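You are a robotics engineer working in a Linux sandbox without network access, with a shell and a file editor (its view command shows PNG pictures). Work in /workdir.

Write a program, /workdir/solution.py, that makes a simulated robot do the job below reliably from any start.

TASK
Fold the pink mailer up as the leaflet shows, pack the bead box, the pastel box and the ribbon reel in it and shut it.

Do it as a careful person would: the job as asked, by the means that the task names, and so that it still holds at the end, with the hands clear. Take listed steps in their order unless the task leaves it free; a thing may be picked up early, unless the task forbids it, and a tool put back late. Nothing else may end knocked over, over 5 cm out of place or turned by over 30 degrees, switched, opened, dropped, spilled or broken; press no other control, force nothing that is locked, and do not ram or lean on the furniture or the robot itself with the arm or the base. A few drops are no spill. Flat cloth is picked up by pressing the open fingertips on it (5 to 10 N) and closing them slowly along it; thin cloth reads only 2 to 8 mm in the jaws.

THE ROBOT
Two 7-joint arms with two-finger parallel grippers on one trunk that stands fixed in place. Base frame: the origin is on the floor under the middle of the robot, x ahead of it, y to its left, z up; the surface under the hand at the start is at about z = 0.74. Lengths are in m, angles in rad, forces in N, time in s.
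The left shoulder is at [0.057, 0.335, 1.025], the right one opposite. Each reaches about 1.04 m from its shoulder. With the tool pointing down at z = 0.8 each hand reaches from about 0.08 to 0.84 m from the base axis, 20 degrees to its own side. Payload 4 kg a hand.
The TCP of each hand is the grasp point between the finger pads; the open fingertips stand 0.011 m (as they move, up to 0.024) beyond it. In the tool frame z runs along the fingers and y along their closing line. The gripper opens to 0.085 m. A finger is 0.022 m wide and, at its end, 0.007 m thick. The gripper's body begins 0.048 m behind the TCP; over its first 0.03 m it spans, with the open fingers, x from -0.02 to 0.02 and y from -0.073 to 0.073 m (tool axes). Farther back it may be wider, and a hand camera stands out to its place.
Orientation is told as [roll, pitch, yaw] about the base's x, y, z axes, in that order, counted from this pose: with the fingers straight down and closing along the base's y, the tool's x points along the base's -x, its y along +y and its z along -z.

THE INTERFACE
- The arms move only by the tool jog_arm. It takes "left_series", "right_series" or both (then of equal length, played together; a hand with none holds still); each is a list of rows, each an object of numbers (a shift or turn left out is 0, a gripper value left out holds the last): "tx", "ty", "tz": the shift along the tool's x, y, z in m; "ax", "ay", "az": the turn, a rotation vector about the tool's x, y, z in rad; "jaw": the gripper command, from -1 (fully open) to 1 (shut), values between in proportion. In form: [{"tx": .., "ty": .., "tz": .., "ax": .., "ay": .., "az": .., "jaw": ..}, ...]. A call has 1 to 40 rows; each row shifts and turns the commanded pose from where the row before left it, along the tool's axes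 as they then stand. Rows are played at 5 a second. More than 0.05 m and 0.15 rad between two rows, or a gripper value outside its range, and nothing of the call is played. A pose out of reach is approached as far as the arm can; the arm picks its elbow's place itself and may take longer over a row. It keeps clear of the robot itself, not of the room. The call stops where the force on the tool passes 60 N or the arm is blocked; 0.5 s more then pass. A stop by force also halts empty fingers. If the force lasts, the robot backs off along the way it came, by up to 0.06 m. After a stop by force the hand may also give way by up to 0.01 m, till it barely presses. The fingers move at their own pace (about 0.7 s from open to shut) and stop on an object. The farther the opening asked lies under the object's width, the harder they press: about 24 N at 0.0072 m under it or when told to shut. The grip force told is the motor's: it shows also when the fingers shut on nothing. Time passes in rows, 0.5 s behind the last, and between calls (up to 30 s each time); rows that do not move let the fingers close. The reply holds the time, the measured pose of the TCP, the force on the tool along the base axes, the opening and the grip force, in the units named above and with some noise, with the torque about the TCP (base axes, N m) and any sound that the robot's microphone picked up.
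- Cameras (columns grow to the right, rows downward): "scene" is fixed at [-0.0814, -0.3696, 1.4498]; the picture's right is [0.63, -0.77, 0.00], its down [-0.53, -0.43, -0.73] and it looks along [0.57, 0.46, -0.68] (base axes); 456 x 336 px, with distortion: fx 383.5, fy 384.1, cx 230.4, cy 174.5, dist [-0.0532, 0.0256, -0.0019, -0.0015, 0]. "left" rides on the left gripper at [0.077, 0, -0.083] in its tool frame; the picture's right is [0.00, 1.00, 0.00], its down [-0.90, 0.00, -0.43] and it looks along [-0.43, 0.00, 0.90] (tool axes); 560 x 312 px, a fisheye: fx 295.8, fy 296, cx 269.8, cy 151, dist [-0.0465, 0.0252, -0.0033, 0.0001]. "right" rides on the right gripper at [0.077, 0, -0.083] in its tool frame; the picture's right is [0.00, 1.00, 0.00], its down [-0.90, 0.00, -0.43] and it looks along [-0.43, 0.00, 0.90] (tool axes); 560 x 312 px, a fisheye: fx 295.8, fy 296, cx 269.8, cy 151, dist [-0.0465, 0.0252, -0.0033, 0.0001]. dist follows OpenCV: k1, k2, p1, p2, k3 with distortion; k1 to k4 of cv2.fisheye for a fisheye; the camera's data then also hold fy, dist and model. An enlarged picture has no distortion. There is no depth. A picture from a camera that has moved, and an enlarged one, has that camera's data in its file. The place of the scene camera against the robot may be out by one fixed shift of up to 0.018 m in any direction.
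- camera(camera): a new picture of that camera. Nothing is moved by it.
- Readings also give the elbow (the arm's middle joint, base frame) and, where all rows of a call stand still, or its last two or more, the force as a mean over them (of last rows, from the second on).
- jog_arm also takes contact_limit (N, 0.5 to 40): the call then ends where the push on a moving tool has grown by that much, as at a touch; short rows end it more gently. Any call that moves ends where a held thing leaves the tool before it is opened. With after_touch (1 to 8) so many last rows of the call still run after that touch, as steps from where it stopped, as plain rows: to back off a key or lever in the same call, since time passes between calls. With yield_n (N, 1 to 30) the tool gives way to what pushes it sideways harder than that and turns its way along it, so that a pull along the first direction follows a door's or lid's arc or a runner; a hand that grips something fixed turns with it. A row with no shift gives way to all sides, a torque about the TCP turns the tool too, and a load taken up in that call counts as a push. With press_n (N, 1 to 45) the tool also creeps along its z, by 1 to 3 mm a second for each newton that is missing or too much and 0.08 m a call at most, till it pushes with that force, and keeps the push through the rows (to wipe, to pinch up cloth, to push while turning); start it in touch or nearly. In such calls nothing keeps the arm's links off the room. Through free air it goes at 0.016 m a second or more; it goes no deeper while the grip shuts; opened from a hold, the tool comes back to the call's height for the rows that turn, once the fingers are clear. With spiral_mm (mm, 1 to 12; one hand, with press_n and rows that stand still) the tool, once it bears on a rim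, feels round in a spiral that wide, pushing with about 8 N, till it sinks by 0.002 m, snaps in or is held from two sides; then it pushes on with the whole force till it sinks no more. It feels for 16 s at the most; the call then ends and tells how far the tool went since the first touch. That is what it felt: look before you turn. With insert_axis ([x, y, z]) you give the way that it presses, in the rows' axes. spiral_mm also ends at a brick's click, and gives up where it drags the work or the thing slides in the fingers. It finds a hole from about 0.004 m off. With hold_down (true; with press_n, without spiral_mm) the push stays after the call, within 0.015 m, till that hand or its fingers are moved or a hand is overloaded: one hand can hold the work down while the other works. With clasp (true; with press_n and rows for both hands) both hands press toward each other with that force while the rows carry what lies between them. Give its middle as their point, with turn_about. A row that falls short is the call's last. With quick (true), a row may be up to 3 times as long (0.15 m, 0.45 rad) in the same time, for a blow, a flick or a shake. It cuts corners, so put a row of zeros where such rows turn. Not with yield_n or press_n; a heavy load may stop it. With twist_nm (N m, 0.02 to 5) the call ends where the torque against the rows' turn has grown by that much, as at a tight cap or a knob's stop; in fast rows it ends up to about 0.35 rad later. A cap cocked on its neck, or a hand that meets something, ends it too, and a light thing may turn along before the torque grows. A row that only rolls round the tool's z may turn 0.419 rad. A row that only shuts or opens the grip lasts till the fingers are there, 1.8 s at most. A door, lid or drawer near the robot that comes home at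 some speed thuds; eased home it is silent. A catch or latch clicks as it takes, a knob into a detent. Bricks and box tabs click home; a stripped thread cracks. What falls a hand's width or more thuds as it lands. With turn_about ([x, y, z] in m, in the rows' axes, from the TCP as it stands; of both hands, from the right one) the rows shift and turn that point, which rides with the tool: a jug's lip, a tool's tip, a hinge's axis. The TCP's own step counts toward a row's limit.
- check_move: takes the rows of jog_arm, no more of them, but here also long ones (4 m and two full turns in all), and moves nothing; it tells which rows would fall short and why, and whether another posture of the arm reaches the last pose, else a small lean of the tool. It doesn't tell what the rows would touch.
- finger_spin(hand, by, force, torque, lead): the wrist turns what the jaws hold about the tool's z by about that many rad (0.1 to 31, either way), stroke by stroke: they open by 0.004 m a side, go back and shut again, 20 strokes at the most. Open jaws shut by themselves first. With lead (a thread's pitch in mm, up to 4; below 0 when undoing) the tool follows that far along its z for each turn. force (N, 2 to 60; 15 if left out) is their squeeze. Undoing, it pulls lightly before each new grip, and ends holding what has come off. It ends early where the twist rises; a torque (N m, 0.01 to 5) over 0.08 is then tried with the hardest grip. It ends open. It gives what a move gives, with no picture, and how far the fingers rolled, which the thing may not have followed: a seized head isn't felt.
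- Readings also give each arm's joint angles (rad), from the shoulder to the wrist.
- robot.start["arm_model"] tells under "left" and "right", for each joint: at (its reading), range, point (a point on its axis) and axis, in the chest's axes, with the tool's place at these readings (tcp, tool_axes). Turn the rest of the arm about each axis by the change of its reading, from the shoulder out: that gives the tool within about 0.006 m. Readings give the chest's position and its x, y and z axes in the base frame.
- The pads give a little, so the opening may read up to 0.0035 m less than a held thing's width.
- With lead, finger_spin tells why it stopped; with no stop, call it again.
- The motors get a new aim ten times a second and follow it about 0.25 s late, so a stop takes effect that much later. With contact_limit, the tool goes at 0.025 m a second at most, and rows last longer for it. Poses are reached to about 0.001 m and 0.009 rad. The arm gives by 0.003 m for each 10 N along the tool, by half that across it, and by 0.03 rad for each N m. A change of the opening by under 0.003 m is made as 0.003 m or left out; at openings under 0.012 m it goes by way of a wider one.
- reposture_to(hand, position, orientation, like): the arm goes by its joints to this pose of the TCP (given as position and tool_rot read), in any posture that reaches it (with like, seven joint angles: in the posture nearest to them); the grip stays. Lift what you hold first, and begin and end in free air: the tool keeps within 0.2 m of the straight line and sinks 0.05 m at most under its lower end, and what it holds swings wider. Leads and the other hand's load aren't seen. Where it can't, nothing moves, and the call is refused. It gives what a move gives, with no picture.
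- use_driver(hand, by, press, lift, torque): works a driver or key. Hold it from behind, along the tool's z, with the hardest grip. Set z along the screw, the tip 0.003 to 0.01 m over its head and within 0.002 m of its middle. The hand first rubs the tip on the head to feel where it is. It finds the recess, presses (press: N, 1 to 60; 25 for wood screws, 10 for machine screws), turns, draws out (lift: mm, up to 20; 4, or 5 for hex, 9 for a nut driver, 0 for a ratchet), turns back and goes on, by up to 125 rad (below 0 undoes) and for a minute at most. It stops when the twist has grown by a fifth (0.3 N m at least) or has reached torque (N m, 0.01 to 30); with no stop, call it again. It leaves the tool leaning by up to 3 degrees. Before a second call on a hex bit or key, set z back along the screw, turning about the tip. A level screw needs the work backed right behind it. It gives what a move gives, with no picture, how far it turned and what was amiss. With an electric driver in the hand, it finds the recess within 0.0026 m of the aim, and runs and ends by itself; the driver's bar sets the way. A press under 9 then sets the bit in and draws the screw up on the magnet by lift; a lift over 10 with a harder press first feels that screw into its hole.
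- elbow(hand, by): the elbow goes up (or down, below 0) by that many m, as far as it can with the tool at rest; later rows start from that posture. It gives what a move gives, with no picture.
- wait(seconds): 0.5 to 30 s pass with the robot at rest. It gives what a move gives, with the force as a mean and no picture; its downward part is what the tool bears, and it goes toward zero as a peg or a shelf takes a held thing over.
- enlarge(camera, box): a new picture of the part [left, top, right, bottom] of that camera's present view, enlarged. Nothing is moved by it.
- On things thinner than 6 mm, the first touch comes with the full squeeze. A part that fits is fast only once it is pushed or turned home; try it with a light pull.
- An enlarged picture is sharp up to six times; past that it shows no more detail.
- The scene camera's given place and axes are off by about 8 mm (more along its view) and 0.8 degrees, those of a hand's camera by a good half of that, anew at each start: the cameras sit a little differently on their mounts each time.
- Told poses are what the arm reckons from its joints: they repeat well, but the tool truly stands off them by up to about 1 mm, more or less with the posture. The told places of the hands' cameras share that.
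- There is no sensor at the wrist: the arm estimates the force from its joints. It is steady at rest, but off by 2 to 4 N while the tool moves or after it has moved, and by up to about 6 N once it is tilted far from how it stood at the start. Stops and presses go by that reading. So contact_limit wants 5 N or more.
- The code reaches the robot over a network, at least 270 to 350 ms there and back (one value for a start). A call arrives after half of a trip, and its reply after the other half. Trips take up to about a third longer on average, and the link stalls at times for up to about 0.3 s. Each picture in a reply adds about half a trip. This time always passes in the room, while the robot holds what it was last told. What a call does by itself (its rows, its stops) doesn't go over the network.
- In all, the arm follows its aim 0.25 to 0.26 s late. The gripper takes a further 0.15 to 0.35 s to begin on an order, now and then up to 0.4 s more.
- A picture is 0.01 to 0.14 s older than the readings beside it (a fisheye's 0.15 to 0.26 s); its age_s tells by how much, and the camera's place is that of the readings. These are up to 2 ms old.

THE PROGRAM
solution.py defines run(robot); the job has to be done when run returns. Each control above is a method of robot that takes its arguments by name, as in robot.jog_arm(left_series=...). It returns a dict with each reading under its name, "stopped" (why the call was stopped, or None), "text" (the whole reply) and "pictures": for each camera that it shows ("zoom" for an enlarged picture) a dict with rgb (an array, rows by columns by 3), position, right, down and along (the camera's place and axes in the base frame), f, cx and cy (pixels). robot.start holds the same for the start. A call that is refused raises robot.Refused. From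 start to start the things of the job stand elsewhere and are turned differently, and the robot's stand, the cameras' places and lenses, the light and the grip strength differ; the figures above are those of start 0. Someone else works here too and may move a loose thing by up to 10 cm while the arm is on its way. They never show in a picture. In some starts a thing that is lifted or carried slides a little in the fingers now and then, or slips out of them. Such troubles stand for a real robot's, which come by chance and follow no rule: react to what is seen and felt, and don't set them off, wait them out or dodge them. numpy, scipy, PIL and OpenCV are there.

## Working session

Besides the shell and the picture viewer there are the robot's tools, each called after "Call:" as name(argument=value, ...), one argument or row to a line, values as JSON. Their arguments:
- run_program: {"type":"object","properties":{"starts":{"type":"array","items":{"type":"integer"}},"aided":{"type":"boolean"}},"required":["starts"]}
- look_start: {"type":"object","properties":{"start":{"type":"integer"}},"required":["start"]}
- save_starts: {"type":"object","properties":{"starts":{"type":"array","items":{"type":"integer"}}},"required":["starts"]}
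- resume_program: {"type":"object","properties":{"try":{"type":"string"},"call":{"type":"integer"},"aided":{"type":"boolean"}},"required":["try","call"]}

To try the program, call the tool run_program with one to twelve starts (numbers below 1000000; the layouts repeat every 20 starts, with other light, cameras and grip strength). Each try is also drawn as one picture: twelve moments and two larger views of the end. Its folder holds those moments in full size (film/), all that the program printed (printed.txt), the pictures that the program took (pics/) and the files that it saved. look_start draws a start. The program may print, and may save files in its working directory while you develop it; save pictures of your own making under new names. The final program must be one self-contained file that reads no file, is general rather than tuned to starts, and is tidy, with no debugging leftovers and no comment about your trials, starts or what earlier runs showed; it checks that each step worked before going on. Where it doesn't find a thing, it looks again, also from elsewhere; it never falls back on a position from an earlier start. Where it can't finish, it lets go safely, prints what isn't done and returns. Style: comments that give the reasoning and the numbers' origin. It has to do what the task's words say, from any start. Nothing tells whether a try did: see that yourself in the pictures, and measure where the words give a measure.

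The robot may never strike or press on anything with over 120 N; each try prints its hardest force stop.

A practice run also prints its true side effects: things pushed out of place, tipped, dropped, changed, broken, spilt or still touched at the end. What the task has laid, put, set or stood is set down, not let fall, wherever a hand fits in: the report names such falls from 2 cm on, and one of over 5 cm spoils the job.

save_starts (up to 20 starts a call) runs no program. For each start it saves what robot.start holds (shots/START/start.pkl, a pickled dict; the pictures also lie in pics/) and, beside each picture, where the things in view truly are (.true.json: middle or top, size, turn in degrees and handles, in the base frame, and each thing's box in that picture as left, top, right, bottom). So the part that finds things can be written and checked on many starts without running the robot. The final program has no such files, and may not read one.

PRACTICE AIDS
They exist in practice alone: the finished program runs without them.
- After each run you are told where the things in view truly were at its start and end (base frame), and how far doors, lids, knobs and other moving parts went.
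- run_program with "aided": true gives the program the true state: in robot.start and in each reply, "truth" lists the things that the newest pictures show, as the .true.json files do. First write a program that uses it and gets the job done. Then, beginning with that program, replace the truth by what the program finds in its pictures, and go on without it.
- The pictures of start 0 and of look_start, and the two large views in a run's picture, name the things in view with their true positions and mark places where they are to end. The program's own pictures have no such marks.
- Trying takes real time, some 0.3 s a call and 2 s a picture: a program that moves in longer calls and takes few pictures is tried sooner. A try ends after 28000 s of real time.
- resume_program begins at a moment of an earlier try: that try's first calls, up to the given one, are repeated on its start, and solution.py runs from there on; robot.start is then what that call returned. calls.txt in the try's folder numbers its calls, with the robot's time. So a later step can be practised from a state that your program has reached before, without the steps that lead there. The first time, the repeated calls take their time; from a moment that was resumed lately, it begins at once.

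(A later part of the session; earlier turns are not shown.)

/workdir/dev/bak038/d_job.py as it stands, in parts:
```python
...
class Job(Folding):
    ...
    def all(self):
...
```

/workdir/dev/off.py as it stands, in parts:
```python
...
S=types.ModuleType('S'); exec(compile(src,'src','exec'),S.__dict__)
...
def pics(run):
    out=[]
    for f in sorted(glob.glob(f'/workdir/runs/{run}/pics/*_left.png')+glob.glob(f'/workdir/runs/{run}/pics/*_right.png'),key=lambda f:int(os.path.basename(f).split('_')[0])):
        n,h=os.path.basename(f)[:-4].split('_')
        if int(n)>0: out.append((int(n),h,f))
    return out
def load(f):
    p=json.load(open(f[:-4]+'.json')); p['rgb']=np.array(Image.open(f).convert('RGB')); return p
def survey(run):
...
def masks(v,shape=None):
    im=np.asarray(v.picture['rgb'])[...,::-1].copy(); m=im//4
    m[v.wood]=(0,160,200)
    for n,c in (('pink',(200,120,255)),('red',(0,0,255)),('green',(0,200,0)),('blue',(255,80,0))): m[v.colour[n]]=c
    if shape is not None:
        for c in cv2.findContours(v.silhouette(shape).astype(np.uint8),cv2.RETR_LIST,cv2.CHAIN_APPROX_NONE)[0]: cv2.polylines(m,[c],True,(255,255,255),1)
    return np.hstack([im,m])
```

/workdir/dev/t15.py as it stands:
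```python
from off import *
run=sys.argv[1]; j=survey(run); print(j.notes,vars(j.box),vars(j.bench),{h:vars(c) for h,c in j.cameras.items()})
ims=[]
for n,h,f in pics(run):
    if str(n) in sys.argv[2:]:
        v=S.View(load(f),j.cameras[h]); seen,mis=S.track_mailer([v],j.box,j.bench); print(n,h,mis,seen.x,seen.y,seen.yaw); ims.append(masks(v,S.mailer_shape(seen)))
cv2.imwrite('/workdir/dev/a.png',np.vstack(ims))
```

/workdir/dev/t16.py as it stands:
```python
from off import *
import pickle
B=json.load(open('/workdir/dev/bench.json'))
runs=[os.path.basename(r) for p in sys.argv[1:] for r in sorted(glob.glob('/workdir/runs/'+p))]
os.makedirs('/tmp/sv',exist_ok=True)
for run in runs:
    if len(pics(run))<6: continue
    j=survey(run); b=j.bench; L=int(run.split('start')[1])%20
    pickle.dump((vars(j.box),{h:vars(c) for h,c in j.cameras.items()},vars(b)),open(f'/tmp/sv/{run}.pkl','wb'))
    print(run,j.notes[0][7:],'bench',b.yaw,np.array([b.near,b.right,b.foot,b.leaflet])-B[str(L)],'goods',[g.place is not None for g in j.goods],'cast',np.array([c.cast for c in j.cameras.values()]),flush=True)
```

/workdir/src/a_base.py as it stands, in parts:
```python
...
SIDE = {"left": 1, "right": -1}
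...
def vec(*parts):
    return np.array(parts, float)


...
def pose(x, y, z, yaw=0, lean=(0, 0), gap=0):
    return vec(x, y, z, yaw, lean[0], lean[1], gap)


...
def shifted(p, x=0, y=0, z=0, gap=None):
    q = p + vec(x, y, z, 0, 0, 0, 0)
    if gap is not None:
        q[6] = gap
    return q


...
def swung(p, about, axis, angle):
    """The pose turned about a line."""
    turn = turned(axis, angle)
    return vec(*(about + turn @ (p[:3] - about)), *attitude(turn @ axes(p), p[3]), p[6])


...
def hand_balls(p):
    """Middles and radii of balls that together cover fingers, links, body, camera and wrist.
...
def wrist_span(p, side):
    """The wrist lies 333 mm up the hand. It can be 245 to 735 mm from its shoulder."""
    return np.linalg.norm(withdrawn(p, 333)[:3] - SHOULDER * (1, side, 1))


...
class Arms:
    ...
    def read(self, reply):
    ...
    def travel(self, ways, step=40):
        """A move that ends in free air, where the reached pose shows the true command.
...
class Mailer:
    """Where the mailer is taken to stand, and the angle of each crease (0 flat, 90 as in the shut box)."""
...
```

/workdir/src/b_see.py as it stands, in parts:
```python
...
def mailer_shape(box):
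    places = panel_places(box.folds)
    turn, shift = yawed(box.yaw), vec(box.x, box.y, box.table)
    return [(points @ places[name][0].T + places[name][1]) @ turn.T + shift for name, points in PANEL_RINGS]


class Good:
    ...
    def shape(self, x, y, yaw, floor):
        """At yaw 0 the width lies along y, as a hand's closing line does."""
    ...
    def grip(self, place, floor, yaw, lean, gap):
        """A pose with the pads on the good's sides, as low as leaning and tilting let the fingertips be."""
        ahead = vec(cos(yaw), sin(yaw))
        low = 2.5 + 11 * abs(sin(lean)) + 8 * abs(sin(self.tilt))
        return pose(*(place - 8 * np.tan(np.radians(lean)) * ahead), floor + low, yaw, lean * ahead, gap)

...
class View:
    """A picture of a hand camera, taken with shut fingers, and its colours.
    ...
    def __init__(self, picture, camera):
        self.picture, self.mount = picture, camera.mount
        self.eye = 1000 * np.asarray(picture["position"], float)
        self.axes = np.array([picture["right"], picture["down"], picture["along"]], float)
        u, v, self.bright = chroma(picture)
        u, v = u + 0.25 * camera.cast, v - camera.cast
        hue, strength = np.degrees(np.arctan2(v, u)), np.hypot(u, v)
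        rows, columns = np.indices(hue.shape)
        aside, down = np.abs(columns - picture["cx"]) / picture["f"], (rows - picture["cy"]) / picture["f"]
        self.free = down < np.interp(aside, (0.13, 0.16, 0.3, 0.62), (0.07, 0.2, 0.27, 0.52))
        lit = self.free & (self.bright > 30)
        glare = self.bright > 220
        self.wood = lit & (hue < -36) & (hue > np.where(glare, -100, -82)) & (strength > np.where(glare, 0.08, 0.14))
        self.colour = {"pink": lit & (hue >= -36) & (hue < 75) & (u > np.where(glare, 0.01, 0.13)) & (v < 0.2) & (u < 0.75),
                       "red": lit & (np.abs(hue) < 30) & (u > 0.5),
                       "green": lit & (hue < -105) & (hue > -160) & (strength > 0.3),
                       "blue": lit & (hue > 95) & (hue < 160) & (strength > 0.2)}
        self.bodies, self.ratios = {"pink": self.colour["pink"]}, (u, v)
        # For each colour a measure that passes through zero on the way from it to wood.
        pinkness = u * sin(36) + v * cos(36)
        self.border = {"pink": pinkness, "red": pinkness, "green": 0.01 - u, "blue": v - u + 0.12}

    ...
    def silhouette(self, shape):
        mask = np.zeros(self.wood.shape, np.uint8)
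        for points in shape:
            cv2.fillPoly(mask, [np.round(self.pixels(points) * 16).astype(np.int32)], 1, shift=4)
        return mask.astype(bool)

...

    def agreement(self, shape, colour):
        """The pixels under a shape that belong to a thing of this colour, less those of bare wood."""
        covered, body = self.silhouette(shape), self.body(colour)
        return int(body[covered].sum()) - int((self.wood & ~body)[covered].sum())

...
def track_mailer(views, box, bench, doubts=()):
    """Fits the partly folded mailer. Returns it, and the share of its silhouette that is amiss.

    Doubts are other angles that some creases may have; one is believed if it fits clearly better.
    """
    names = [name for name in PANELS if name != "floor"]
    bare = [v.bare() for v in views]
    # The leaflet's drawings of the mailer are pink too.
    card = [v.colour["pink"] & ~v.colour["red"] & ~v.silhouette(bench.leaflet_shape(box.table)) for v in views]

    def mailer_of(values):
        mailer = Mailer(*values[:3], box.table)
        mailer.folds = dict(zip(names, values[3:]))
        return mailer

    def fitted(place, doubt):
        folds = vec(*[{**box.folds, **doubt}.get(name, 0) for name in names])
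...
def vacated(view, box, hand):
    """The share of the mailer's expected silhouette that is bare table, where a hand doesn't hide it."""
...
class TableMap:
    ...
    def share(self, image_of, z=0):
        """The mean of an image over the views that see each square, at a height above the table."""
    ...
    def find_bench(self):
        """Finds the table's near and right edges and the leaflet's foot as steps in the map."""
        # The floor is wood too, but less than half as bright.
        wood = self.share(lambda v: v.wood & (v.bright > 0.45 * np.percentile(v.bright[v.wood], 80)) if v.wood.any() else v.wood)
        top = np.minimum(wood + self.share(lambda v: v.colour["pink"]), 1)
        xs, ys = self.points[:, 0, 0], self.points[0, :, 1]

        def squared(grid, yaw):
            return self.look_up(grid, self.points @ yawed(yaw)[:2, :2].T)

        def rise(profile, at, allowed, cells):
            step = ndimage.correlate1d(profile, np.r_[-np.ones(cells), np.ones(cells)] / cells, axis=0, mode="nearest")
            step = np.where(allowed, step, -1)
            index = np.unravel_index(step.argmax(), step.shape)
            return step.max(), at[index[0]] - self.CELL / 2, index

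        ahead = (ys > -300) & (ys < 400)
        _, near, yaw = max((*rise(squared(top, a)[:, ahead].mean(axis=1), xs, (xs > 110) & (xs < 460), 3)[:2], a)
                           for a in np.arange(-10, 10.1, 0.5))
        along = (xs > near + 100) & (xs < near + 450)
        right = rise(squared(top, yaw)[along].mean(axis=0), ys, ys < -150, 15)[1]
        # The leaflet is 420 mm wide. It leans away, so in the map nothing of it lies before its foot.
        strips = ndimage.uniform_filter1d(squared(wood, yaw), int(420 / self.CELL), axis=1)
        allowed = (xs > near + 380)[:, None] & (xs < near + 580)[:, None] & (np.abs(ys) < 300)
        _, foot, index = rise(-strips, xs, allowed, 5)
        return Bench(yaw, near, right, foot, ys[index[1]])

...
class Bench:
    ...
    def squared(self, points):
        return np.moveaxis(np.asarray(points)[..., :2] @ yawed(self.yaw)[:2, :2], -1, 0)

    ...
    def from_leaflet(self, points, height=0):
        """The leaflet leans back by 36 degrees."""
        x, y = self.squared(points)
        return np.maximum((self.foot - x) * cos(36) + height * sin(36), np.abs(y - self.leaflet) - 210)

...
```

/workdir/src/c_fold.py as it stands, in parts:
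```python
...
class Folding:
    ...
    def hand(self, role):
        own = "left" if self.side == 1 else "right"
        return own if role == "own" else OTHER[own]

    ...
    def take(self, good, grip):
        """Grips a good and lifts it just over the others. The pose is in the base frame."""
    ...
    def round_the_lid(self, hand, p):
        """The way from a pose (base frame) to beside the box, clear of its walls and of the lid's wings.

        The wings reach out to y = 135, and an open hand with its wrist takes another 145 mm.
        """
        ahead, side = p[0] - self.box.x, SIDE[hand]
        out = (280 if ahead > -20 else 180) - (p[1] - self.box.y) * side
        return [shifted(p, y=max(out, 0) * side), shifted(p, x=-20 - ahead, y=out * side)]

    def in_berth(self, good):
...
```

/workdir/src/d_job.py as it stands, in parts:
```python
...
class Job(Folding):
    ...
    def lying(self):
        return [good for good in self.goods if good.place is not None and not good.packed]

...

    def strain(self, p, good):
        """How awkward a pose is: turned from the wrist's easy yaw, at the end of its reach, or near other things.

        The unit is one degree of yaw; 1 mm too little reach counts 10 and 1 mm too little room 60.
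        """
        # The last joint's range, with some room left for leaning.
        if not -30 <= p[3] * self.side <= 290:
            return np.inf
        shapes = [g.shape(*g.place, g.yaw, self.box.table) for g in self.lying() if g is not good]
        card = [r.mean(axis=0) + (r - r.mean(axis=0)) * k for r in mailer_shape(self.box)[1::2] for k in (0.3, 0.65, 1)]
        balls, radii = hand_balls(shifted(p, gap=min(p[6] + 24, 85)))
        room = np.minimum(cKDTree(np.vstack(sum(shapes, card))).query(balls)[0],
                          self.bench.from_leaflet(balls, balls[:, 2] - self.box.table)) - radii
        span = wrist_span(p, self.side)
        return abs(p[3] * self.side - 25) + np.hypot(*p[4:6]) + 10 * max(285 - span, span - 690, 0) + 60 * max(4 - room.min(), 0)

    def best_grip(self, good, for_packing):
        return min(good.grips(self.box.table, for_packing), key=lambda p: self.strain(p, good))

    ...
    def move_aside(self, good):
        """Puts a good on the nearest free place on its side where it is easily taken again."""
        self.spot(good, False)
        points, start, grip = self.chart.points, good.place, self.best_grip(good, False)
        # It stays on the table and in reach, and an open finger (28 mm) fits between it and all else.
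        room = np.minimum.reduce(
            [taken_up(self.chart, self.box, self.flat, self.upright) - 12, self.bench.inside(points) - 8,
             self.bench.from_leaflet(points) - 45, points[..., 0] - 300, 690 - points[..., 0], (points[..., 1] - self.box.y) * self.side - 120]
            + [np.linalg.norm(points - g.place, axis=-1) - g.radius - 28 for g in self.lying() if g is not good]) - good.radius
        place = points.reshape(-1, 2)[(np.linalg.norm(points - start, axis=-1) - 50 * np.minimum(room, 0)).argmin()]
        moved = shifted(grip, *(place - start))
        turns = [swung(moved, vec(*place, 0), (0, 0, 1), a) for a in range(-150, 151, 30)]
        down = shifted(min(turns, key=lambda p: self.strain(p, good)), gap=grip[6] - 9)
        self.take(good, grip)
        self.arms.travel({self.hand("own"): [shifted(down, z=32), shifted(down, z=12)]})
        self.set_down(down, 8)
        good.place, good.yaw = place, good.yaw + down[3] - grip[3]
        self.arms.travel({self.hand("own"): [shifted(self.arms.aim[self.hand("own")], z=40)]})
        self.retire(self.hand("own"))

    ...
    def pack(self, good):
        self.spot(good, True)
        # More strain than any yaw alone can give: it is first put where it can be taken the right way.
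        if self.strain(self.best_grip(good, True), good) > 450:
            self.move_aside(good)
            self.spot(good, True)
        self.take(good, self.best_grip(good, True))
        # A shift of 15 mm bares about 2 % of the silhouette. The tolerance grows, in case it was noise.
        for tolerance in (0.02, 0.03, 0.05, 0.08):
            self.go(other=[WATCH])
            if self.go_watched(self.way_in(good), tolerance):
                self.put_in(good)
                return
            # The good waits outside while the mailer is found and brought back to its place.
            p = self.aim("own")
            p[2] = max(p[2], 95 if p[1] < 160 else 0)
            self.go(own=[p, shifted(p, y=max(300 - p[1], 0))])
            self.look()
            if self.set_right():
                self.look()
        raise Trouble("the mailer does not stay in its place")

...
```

```bash
cd /workdir/dev && cat > t19.py <<'E'
from off import *
run=sys.argv[1]; j=survey(run); box=S.Mailer(452,0,0,j.box.table)
box.folds={n:90 for n in S.PANELS if n not in('floor','lid','tuck') and 'wing' not in n}
ims=[]; looks=[int(a[1:]) for a in sys.argv[2:] if a[0]=='L']; show=[int(a) for a in sys.argv[2:] if a[0]!='L']
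for n,h,f in pics(run):
    if n<min(looks) or n>max(show+looks): continue
    v=S.View(load(f),j.cameras[h])
    if n in looks:
        box,mis=S.track_mailer([v],box,j.bench); print(n,h,'look %.3f'%mis,np.array([box.x,box.y,box.yaw]))
    else:
        s2,mis=S.track_mailer([v],box,j.bench)
        print(n,h,'eye',v.eye.round(),'vac %.3f'%S.vacated(v,box,S.pose(0,0,3000)),np.array([s2.x,s2.y,s2.yaw]),'%.3f'%mis)
    if n in show: ims.append(masks(v,S.mailer_shape(box)))
cv2.imwrite('/workdir/dev/a.png',np.vstack(ims))
E
python3 t19.py 039_start131 L202 L222 L224 L231 L243 L246 L252 L263 L265 L271 219 240 259 283
```

```text
202 right look 0.004 [454.17  -1.45  -1.16]
205 right eye [ 463. -279.  941.] vac 0.000 [454.17  -1.45  -1.16] 0.000
213 left eye [ 370.  186. 1099.] vac 0.000 [453.15  -1.4   -0.96] 0.002
215 left eye [ 370.  186. 1099.] vac 0.000 [453.09  -1.17  -0.93] 0.007
217 left eye [ 370.  186. 1099.] vac 0.000 [452.79  -0.4   -0.97] 0.008
219 left eye [ 370.  186. 1099.] vac 0.061 [443.83  32.47  -0.46] 0.020
222 left look 0.001 [444.62  33.67  -0.76]
224 left look 0.004 [445.04  32.97  -0.8 ]
231 left look 0.006 [451.9    0.19  -0.23]
234 left eye [ 366.  187. 1099.] vac 0.000 [450.47  -0.35  -0.25] 0.002
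236 left eye [ 366.  187. 1099.] vac 0.000 [450.33  -0.36  -0.26] 0.007
238 left eye [ 366.  187. 1099.] vac 0.000 [449.69   1.35  -0.2 ] 0.018
240 left eye [ 366.  187. 1099.] vac 0.057 [439.48  32.23  -0.39] 0.014
243 left look 0.002 [441.33  32.84  -0.58]
246 left look 0.004 [440.37  32.89  -0.52]
252 left look 0.007 [451.89  -0.17  -0.23]
255 left eye [ 367.  186. 1098.] vac 0.001 [450.8   -0.75  -0.12] 0.002
257 left eye [ 367.  186. 1098.] vac 0.001 [450.89  -0.8   -0.17] 0.008
259 left eye [ 367.  186. 1098.] vac 0.058 [440.71  31.74  -0.12] 0.016
263 left look 0.001 [442.94  33.18  -0.36]
265 left look 0.004 [441.56  32.92  -0.4 ]
271 left look 0.007 [451.65  -0.85  -0.12]
275 left eye [ 366.  186. 1099.] vac 0.002 [450.68  -1.36  -0.09] 0.002
277 left eye [ 366.  185. 1099.] vac 0.002 [450.41  -1.68  -0.06] 0.007
279 left eye [ 366.  185. 1099.] vac 0.002 [449.65   0.11   0.03] 0.009
281 left eye [ 366.  186. 1099.] vac 0.071 [441.05  30.61   2.25] 0.032
283 left eye [ 366.  186. 1099.] vac 0.236 [442.08   4.17  -5.49] 0.550
```

View /workdir/dev/a.png

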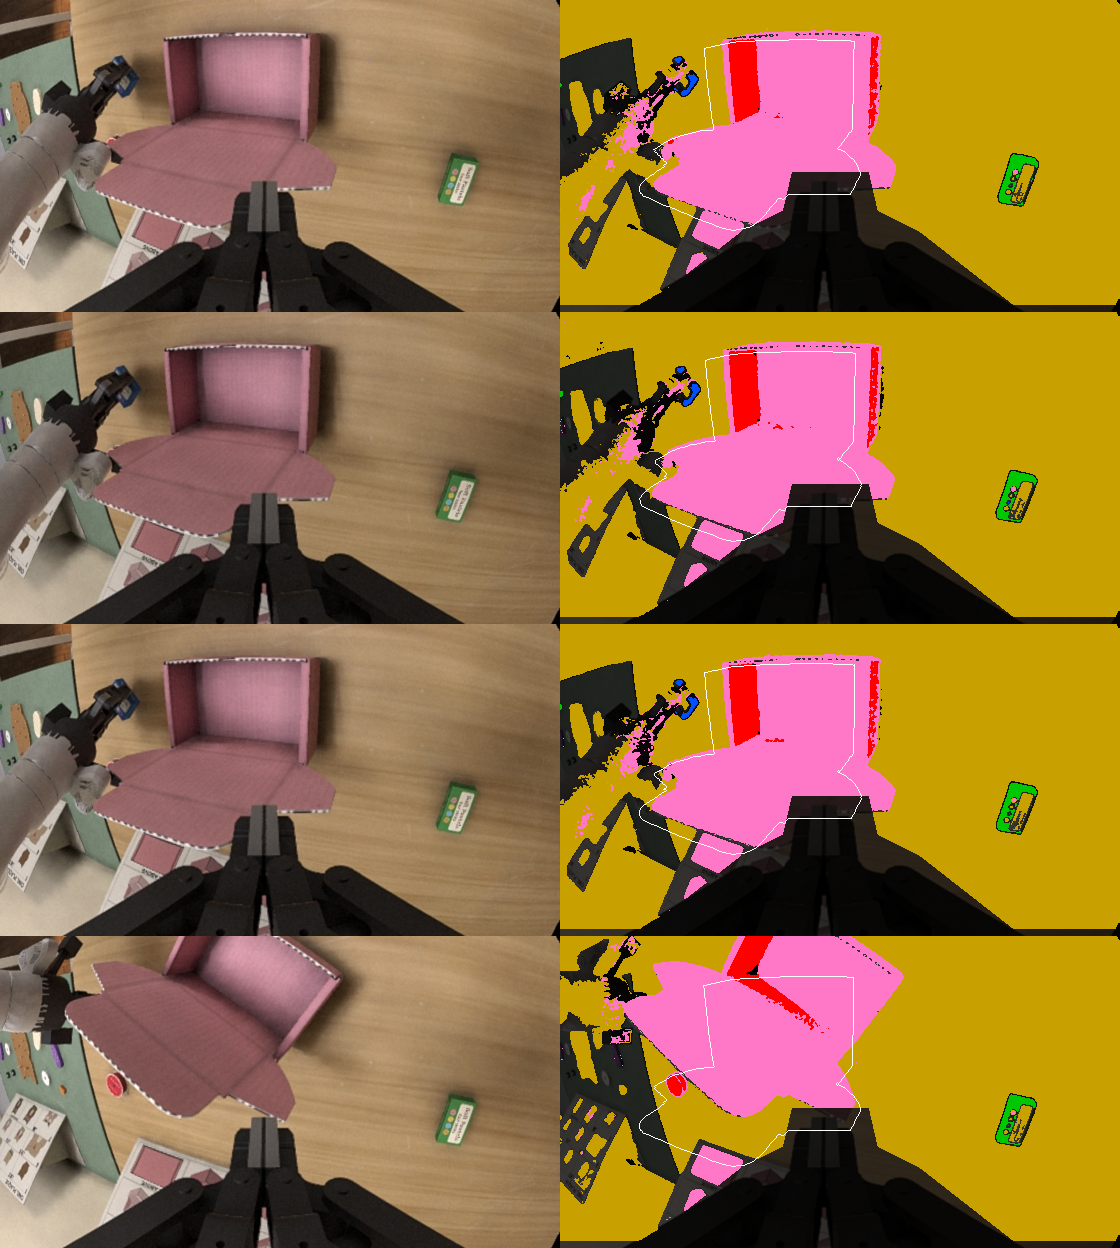

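```bash
cd /workdir
python3 - <<'E'
def rep(a,b,n=1):
    global s
    assert s.count(a)==n,(a,s.count(a)); s=s.replace(a,b)
p='src/c_fold.py'; s=open(p).read()
rep('''        ahead, side = p[0] - self.box.x, SIDE[hand]
        out = (280 if ahead > -20 else 180) - (p[1] - self.box.y) * side
        return [shifted(p, y=max(out, 0) * side), shifted(p, x=-20 - ahead, y=out * side)]
''','''        side = SIDE[hand]
        out = 280 - (p[1] - self.box.y) * side
        return [shifted(p, y=max(out, 0) * side), shifted(p, x=self.box.x - 20 - p[0], y=out * side)]
''')
rep('''        The wings reach out to y = 135, and an open hand with its wrist takes another 145 mm.
''','''        The wings reach out to y = 135, and a leaning hand with its camera needs 145 mm to turn round.
''')
open(p,'w').write(s)

p='src/d_job.py'; s=open(p).read()
i=s.index('    def strain('); k=s.index('    def best_grip')
s=s[:i]+'''    def room(self, poses, good):
        """The least distance between a hand that works on a good and all else."""
        shapes = [g.shape(*g.place, g.yaw, self.box.table) for g in self.lying() if g is not good]
        card = [r.mean(axis=0) + (r - r.mean(axis=0)) * k for r in mailer_shape(self.box)[1::2] for k in (0.3, 0.65, 1)]
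        balls, radii = (np.concatenate(part) for part in zip(*[hand_balls(p) for p in poses]))
        return np.min(np.minimum(cKDTree(np.vstack(sum(shapes, card))).query(balls)[0],
                                 self.bench.from_leaflet(balls, balls[:, 2] - self.box.table)) - radii)

    def strain(self, p, good):
        """How awkward a grip is: turned from the wrist's easy yaw, at the end of its reach, or near other things.

        The unit is one degree of yaw; 1 mm too little reach counts 10 and 1 mm too little room 60.
        """
        # The last joint's range, with some left over for leaning.
        if not -30 <= p[3] * self.side <= 290:
            return np.inf
        span, room = wrist_span(p, self.side), self.room([shifted(p, gap=min(p[6] + 24, 85))], good)
        return abs(p[3] * self.side - 25) + np.hypot(*p[4:6]) + 10 * max(285 - span, span - 690, 0) + 60 * max(4 - room, 0)

'''+s[k:]
rep('''        moved = shifted(grip, *(place - start))
        turns = [swung(moved, vec(*place, 0), (0, 0, 1), a) for a in range(-150, 151, 30)]
        down = shifted(min(turns, key=lambda p: self.strain(p, good)), gap=grip[6] - 9)
        self.take(good, grip)
        self.arms.travel({self.hand("own"): [shifted(down, z=32), shifted(down, z=12)]})
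''','''        moved = shifted(grip, *(place - start), gap=grip[6] - 9)

        def turned_there(angle):
            return swung(moved, vec(*place, 0), (0, 0, 1), angle)

        def cost(angle):
            sweep = [shifted(turned_there(a), z=32) for a in np.linspace(0, angle, 8)]
            return self.strain(shifted(turned_there(angle), gap=grip[6]), good) + 60 * max(-self.room(sweep, good), 0)

        down = turned_there(min(range(-150, 151, 30), key=cost))
        self.take(good, grip)
        self.arms.travel({self.hand("own"): [shifted(moved, z=32), shifted(down, z=32), shifted(down, z=12)]})
''')
rep('''        # A shift of 15 mm bares about 2 % of the silhouette. The tolerance grows, in case it was noise.
        for tolerance in (0.02, 0.03, 0.05, 0.08):''','''        # A shift of 15 mm bares about 2 % of the silhouette. The tolerance grows, in case that was noise.
        for tolerance in (0.02, 0.03, 0.04):''')
open(p,'w').write(s)

p='src/b_see.py'; s=open(p).read()
rep('''        hue, strength = np.degrees(np.arctan2(v, u)), np.hypot(u, v)
''','''        hue, strength = np.degrees(np.arctan2(v, u)), np.hypot(u, v)
        # The hand's own fingers hide the picture's lower middle.
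''')
rep('''        glare = self.bright > 220
        self.wood = lit & (hue < -36) & (hue > np.where(glare, -100, -82)) & (strength > np.where(glare, 0.08, 0.14))
        self.colour = {"pink": lit & (hue >= -36) & (hue < 75) & (u > np.where(glare, 0.01, 0.13)) & (v < 0.2) & (u < 0.75),
''','''        # Toward white, in a patch of sun, the camera washes all colours out.
        glare = np.interp(self.bright, (180, 225), (0, 1))
        self.wood = lit & (hue < -36) & (hue > -82 - 18 * glare) & (strength > 0.14 - 0.06 * glare)
        self.colour = {"pink": lit & (hue >= -36) & (hue < 75) & (u > 0.13 - 0.12 * glare) & (v < 0.2) & (u < 0.75),
''')
rep('''        self.bodies, self.ratios = {"pink": self.colour["pink"]}, (u, v)
''','''        self.bodies, self.ratios, self.hue = {"pink": self.colour["pink"]}, (u, v), hue
''')
rep('''    def agreement(self''','''    def card(self):
        """What is surely card: not the reel, nor dark things that the card's light tints pink."""
        pink = self.colour["pink"] & ~self.colour["red"]
        return pink & (self.bright > 0.5 * np.median(self.bright[pink])) if pink.any() else pink

    def agreement(self''')
rep('''    card = [v.colour["pink"] & ~v.colour["red"] & ~v.silhouette(''','''    card = [v.card() & ~v.silhouette(''')
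i=s.index('        # The floor is wood too'); k=s.index('        xs, ys = self.points')
s=s[:i]+'''        wood, hue, shade = (self.share(image) for image in (lambda v: v.wood, lambda v: v.hue, lambda v: np.log2(v.bright)))
        # The floor is wood too, but half as bright as the table and 13 degrees redder.
        surely = (wood > 0.9) & (np.abs(self.points - (520, 0)) < (150, 350)).all(axis=-1)
        top = wood * np.clip(1 + (shade - np.median(shade[surely]) - (hue - np.median(hue[surely])) / 13) / 2, 0, 1)
'''+s[k:]
rep('''        right = rise(squared(top, yaw)[along].mean(axis=0), ys, ys < -150, 15)[1]
''','''        covered = np.minimum(top + self.share(lambda v: v.card()), 1)
        right = rise(squared(covered, yaw)[along].mean(axis=0), ys, ys < -150, 15)[1]
''')
open(p,'w').write(s)
E
cd dev; sed -i "s/np.array(\[b.near,b.right,b.foot,b.leaflet\])-B\[str(L)\]/np.array([b.near,b.right,b.foot,b.leaflet])/; s/print(run,/print(L,run,/" t16.py; export OMP_NUM_THREADS=1; (python3 t16.py '036*' '037_start10*' > /tmp/o1 & python3 t16.py '037_start11*' '039*' > /tmp/o2; wait); cat /tmp/o1 /tmp/o2 | sort -n | sed 's/goods.*True, True, True.*//'; python3 t15.py 039_start121 5 17 | tail -2
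```

```text
0 036_start0 share 0.95 fitting 1938 table 739.8 bench 0.0 [ 198. -382.  694.   20.] 
0 039_start120 share 0.97 fitting 1917 table 741.0 bench 0.0 [ 198. -382.  694.   20.] 
1 037_start101 share 0.95 fitting 1728 table 740.3 bench 0.0 [ 250. -330.  734.   44.] 
1 039_start121 share 0.95 fitting 1562 table 739.8 bench 0.0 [ 250. -330.  734.   60.] 
2 037_start102 share 0.95 fitting 1986 table 740.4 bench 0.0 [ 246. -382.  742.   20.] 
3 036_start3 share 0.95 fitting 1994 table 739.8 bench 0.0 [ 198. -430.  682.  -68.] 
3 039_start123 share 0.92 fitting 1958 table 739.6 bench 0.0 [ 198. -434.  682.  -56.] 
4 036_start4 share 0.97 fitting 1815 table 739.9 bench 0.0 [ 298. -330.  794.   72.] 
4 039_start124 share 0.96 fitting 1792 table 739.7 bench 0.0 [ 298. -330.  794.   76.] 
5 037_start105 share 0.94 fitting 2029 table 739.9 bench 0.0 [ 250. -482.  738.  -68.] 
6 037_start106 share 0.97 fitting 1801 table 739.7 bench 0.0 [ 202. -482.  690. -108.] 
6 039_start126 share 0.94 fitting 1790 table 740.0 bench 0.0 [ 198. -482.  682.  -96.] 
7 036_start7 share 0.95 fitting 1782 table 740.5 bench 0.0 [ 346. -382.  846.   24.] 
7 039_start127 share 0.92 fitting 1767 table 740.0 bench 0.0 [ 350. -378.  846.   20.] 
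8 037_start108 share 0.95 fitting 1768 table 741.2 bench 0.0 [ 298. -482.  786. -176.] 
9 037_start109 share 0.94 fitting 1993 table 739.1 bench 0.0 [ 198. -386.  682.   20.] 
9 039_start129 share 0.92 fitting 1986 table 740.0 bench 0.0 [ 198. -382.  682.   20.] 
10 036_start10 share 0.97 fitting 1925 table 740.4 bench 0.0 [ 198. -430.  662.   56.] 
10 039_start130 share 0.91 fitting 1928 table 739.0 bench 0.0 [ 198. -434.  662.   52.] 
11 037_start111 share 0.96 fitting 1974 table 739.9 bench 0.0 [ 246. -386.  730.  -40.] 
11 039_start131 share 0.92 fitting 1983 table 739.3 bench 0.0 [ 246. -382.  726.  -60.] 
12 036_start12 share 0.91 fitting 2006 table 739.4 bench 0.0 [ 298. -486.  786.  -88.] 
12 039_start132 share 0.91 fitting 1991 table 739.8 bench 0.0 [ 298. -482.  786.  -92.] 
13 037_start113 share 0.91 fitting 1922 table 740.2 bench 0.0 [ 250. -330.  746.   72.] 
14 036_start14 share 0.94 fitting 2049 table 739.9 bench 0.0 [ 250. -482.  734.  -84.] 
14 039_start134 share 0.94 fitting 1965 table 739.6 bench 0.0 [ 246. -482.  734.  -68.] 
15 037_start115 share 0.96 fitting 1812 table 740.3 bench 0.0 [ 198. -434.  682.  -24.] 
16 037_start116 share 0.94 fitting 1925 table 740.6 bench 0.0 [ 250. -434.  738.  -44.] 
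17 037_start117 share 0.97 fitting 1939 table 739.8 bench 0.0 [ 250. -382.  738.  -52.] 
18 036_start18 share 0.95 fitting 1834 table 740.1 bench 0.0 [ 298. -334.  782.   48.] 
18 039_start138 share 0.95 fitting 1843 table 740.2 bench 0.0 [ 298. -334.  782.   48.] 
19 037_start119 share 0.79 fitting 1784 table 740.2 bench 0.0 [ 202. -382.  686.   16.] 
5 left 0.0033878468693215066 342.1997663818967 18.659249915730822 -1.4572306019942645
17 right 0.03100463056170727 342.79956765095756 17.30751508660519 -1.4808810991288628
```

Call:
save_starts(
  starts=[200,201,202,203,204,205,206,207,208,209,210,211,212,213,214,215,216,217,218,219],
)

```text
shots/200: start.pkl, pics/000_scene.true.json, pics/000_right.true.json, pics/000_left.true.json
shots/201: start.pkl, pics/000_scene.true.json, pics/000_right.true.json, pics/000_left.true.json
shots/202: start.pkl, pics/000_scene.true.json, pics/000_right.true.json, pics/000_left.true.json
shots/203: start.pkl, pics/000_scene.true.json, pics/000_right.true.json, pics/000_left.true.json
shots/204: start.pkl, pics/000_scene.true.json, pics/000_right.true.json, pics/000_left.true.json
shots/205: start.pkl, pics/000_scene.true.json, pics/000_right.true.json, pics/000_left.true.json
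shots/206: start.pkl, pics/000_scene.true.json, pics/000_right.true.json, pics/000_left.true.json
shots/207: start.pkl, pics/000_scene.true.json, pics/000_right.true.json, pics/000_left.true.json
shots/208: start.pkl, pics/000_scene.true.json, pics/000_right.true.json, pics/000_left.true.json
shots/209: start.pkl, pics/000_scene.true.json, pics/000_right.true.json, pics/000_left.true.json
shots/210: start.pkl, pics/000_scene.true.json, pics/000_right.true.json, pics/000_left.true.json
shots/211: start.pkl, pics/000_scene.true.json, pics/000_right.true.json, pics/000_left.true.json
shots/212: start.pkl, pics/000_scene.true.json, pics/000_right.true.json, pics/000_left.true.json
shots/213: start.pkl, pics/000_scene.true.json, pics/000_right.true.json, pics/000_left.true.json
shots/214: start.pkl, pics/000_scene.true.json, pics/000_right.true.json, pics/000_left.true.json
shots/215: start.pkl, pics/000_scene.true.json, pics/000_right.true.json, pics/000_left.true.json
shots/216: start.pkl, pics/000_scene.true.json, pics/000_right.true.json, pics/000_left.true.json
shots/217: start.pkl, pics/000_scene.true.json, pics/000_right.true.json, pics/000_left.true.json
shots/218: start.pkl, pics/000_scene.true.json, pics/000_right.true.json, pics/000_left.true.json
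shots/219: start.pkl, pics/000_scene.true.json, pics/000_right.true.json, pics/000_left.true.json
```

Call:
save_starts(
  starts=[220,221,222,223,224,225,226,227,228,229,230,231,232,233,234,235,236,237,238,239],
)

```text
shots/220: start.pkl, pics/000_scene.true.json, pics/000_right.true.json, pics/000_left.true.json
shots/221: start.pkl, pics/000_scene.true.json, pics/000_right.true.json, pics/000_left.true.json
shots/222: start.pkl, pics/000_scene.true.json, pics/000_right.true.json, pics/000_left.true.json
shots/223: start.pkl, pics/000_scene.true.json, pics/000_right.true.json, pics/000_left.true.json
shots/224: start.pkl, pics/000_scene.true.json, pics/000_right.true.json, pics/000_left.true.json
shots/225: start.pkl, pics/000_scene.true.json, pics/000_right.true.json, pics/000_left.true.json
shots/226: start.pkl, pics/000_scene.true.json, pics/000_right.true.json, pics/000_left.true.json
shots/227: start.pkl, pics/000_scene.true.json, pics/000_right.true.json, pics/000_left.true.json
shots/228: start.pkl, pics/000_scene.true.json, pics/000_right.true.json, pics/000_left.true.json
shots/229: start.pkl, pics/000_scene.true.json, pics/000_right.true.json, pics/000_left.true.json
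shots/230: start.pkl, pics/000_scene.true.json, pics/000_right.true.json, pics/000_left.true.json
shots/231: start.pkl, pics/000_scene.true.json, pics/000_right.true.json, pics/000_left.true.json
shots/232: start.pkl, pics/000_scene.true.json, pics/000_right.true.json, pics/000_left.true.json
shots/233: start.pkl, pics/000_scene.true.json, pics/000_right.true.json, pics/000_left.true.json
shots/234: start.pkl, pics/000_scene.true.json, pics/000_right.true.json, pics/000_left.true.json
shots/235: start.pkl, pics/000_scene.true.json, pics/000_right.true.json, pics/000_left.true.json
shots/236: start.pkl, pics/000_scene.true.json, pics/000_right.true.json, pics/000_left.true.json
shots/237: start.pkl, pics/000_scene.true.json, pics/000_right.true.json, pics/000_left.true.json
shots/238: start.pkl, pics/000_scene.true.json, pics/000_right.true.json, pics/000_left.true.json
shots/239: start.pkl, pics/000_scene.true.json, pics/000_right.true.json, pics/000_left.true.json
```

Call:
save_starts(
  starts=[240,241,242,243,244,245,246,247,248,249,250,251,252,253,254,255,256,257,258,259],
)

```text
shots/240: start.pkl, pics/000_scene.true.json, pics/000_right.true.json, pics/000_left.true.json
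shots/241: start.pkl, pics/000_scene.true.json, pics/000_right.true.json, pics/000_left.true.json
shots/242: start.pkl, pics/000_scene.true.json, pics/000_right.true.json, pics/000_left.true.json
shots/243: start.pkl, pics/000_scene.true.json, pics/000_right.true.json, pics/000_left.true.json
shots/244: start.pkl, pics/000_scene.true.json, pics/000_right.true.json, pics/000_left.true.json
shots/245: start.pkl, pics/000_scene.true.json, pics/000_right.true.json, pics/000_left.true.json
shots/246: start.pkl, pics/000_scene.true.json, pics/000_right.true.json, pics/000_left.true.json
shots/247: start.pkl, pics/000_scene.true.json, pics/000_right.true.json, pics/000_left.true.json
shots/248: start.pkl, pics/000_scene.true.json, pics/000_right.true.json, pics/000_left.true.json
shots/249: start.pkl, pics/000_scene.true.json, pics/000_right.true.json, pics/000_left.true.json
shots/250: start.pkl, pics/000_scene.true.json, pics/000_right.true.json, pics/000_left.true.json
shots/251: start.pkl, pics/000_scene.true.json, pics/000_right.true.json, pics/000_left.true.json
shots/252: start.pkl, pics/000_scene.true.json, pics/000_right.true.json, pics/000_left.true.json
shots/253: start.pkl, pics/000_scene.true.json, pics/000_right.true.json, pics/000_left.true.json
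shots/254: start.pkl, pics/000_scene.true.json, pics/000_right.true.json, pics/000_left.true.json
shots/255: start.pkl, pics/000_scene.true.json, pics/000_right.true.json, pics/000_left.true.json
shots/256: start.pkl, pics/000_scene.true.json, pics/000_right.true.json, pics/000_left.true.json
shots/257: start.pkl, pics/000_scene.true.json, pics/000_right.true.json, pics/000_left.true.json
shots/258: start.pkl, pics/000_scene.true.json, pics/000_right.true.json, pics/000_left.true.json
shots/259: start.pkl, pics/000_scene.true.json, pics/000_right.true.json, pics/000_left.true.json
```

Call:
save_starts(
  starts=[260,261,262,263,264,265,266,267,268,269,270,271,272,273,274,275,276,277,278,279],
)

```text
shots/260: start.pkl, pics/000_scene.true.json, pics/000_right.true.json, pics/000_left.true.json
shots/261: start.pkl, pics/000_scene.true.json, pics/000_right.true.json, pics/000_left.true.json
shots/262: start.pkl, pics/000_scene.true.json, pics/000_right.true.json, pics/000_left.true.json
shots/263: start.pkl, pics/000_scene.true.json, pics/000_right.true.json, pics/000_left.true.json
shots/264: start.pkl, pics/000_scene.true.json, pics/000_right.true.json, pics/000_left.true.json
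shots/265: start.pkl, pics/000_scene.true.json, pics/000_right.true.json, pics/000_left.true.json
shots/266: start.pkl, pics/000_scene.true.json, pics/000_right.true.json, pics/000_left.true.json
shots/267: start.pkl, pics/000_scene.true.json, pics/000_right.true.json, pics/000_left.true.json
shots/268: start.pkl, pics/000_scene.true.json, pics/000_right.true.json, pics/000_left.true.json
shots/269: start.pkl, pics/000_scene.true.json, pics/000_right.true.json, pics/000_left.true.json
shots/270: start.pkl, pics/000_scene.true.json, pics/000_right.true.json, pics/000_left.true.json
shots/271: start.pkl, pics/000_scene.true.json, pics/000_right.true.json, pics/000_left.true.json
shots/272: start.pkl, pics/000_scene.true.json, pics/000_right.true.json, pics/000_left.true.json
shots/273: start.pkl, pics/000_scene.true.json, pics/000_right.true.json, pics/000_left.true.json
shots/274: start.pkl, pics/000_scene.true.json, pics/000_right.true.json, pics/000_left.true.json
shots/275: start.pkl, pics/000_scene.true.json, pics/000_right.true.json, pics/000_left.true.json
shots/276: start.pkl, pics/000_scene.true.json, pics/000_right.true.json, pics/000_left.true.json
shots/277: start.pkl, pics/000_scene.true.json, pics/000_right.true.json, pics/000_left.true.json
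shots/278: start.pkl, pics/000_scene.true.json, pics/000_right.true.json, pics/000_left.true.json
shots/279: start.pkl, pics/000_scene.true.json, pics/000_right.true.json, pics/000_left.true.json
```

Call:
save_starts(
  starts=[280,281,282,283,284,285,286,287,288,289,290,291,292,293,294,295,296,297,298,299],
)

```text
shots/280: start.pkl, pics/000_scene.true.json, pics/000_right.true.json, pics/000_left.true.json
shots/281: start.pkl, pics/000_scene.true.json, pics/000_right.true.json, pics/000_left.true.json
shots/282: start.pkl, pics/000_scene.true.json, pics/000_right.true.json, pics/000_left.true.json
shots/283: start.pkl, pics/000_scene.true.json, pics/000_right.true.json, pics/000_left.true.json
shots/284: start.pkl, pics/000_scene.true.json, pics/000_right.true.json, pics/000_left.true.json
shots/285: start.pkl, pics/000_scene.true.json, pics/000_right.true.json, pics/000_left.true.json
shots/286: start.pkl, pics/000_scene.true.json, pics/000_right.true.json, pics/000_left.true.json
shots/287: start.pkl, pics/000_scene.true.json, pics/000_right.true.json, pics/000_left.true.json
shots/288: start.pkl, pics/000_scene.true.json, pics/000_right.true.json, pics/000_left.true.json
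shots/289: start.pkl, pics/000_scene.true.json, pics/000_right.true.json, pics/000_left.true.json
shots/290: start.pkl, pics/000_scene.true.json, pics/000_right.true.json, pics/000_left.true.json
shots/291: start.pkl, pics/000_scene.true.json, pics/000_right.true.json, pics/000_left.true.json
shots/292: start.pkl, pics/000_scene.true.json, pics/000_right.true.json, pics/000_left.true.json
shots/293: start.pkl, pics/000_scene.true.json, pics/000_right.true.json, pics/000_left.true.json
shots/294: start.pkl, pics/000_scene.true.json, pics/000_right.true.json, pics/000_left.true.json
shots/295: start.pkl, pics/000_scene.true.json, pics/000_right.true.json, pics/000_left.true.json
shots/296: start.pkl, pics/000_scene.true.json, pics/000_right.true.json, pics/000_left.true.json
shots/297: start.pkl, pics/000_scene.true.json, pics/000_right.true.json, pics/000_left.true.json
shots/298: start.pkl, pics/000_scene.true.json, pics/000_right.true.json, pics/000_left.true.json
shots/299: start.pkl, pics/000_scene.true.json, pics/000_right.true.json, pics/000_left.true.json
```

```bash
cd /workdir/dev && python3 - <<'E'
import cv2,numpy as np
ims=[]
for s in range(200,300):
    im=cv2.resize(cv2.imread(f'/workdir/shots/{s}/pics/000_right.png')[:250,40:520],(182,95),interpolation=cv2.INTER_AREA)
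    cv2.putText(im,str(s),(2,90),0,.4,(255,255,255),1); ims.append(im)
cv2.imwrite('a.png',np.vstack([np.hstack(ims[i:i+10]) for i in range(0,100,10)]))
E
```

```text
(no output)
```

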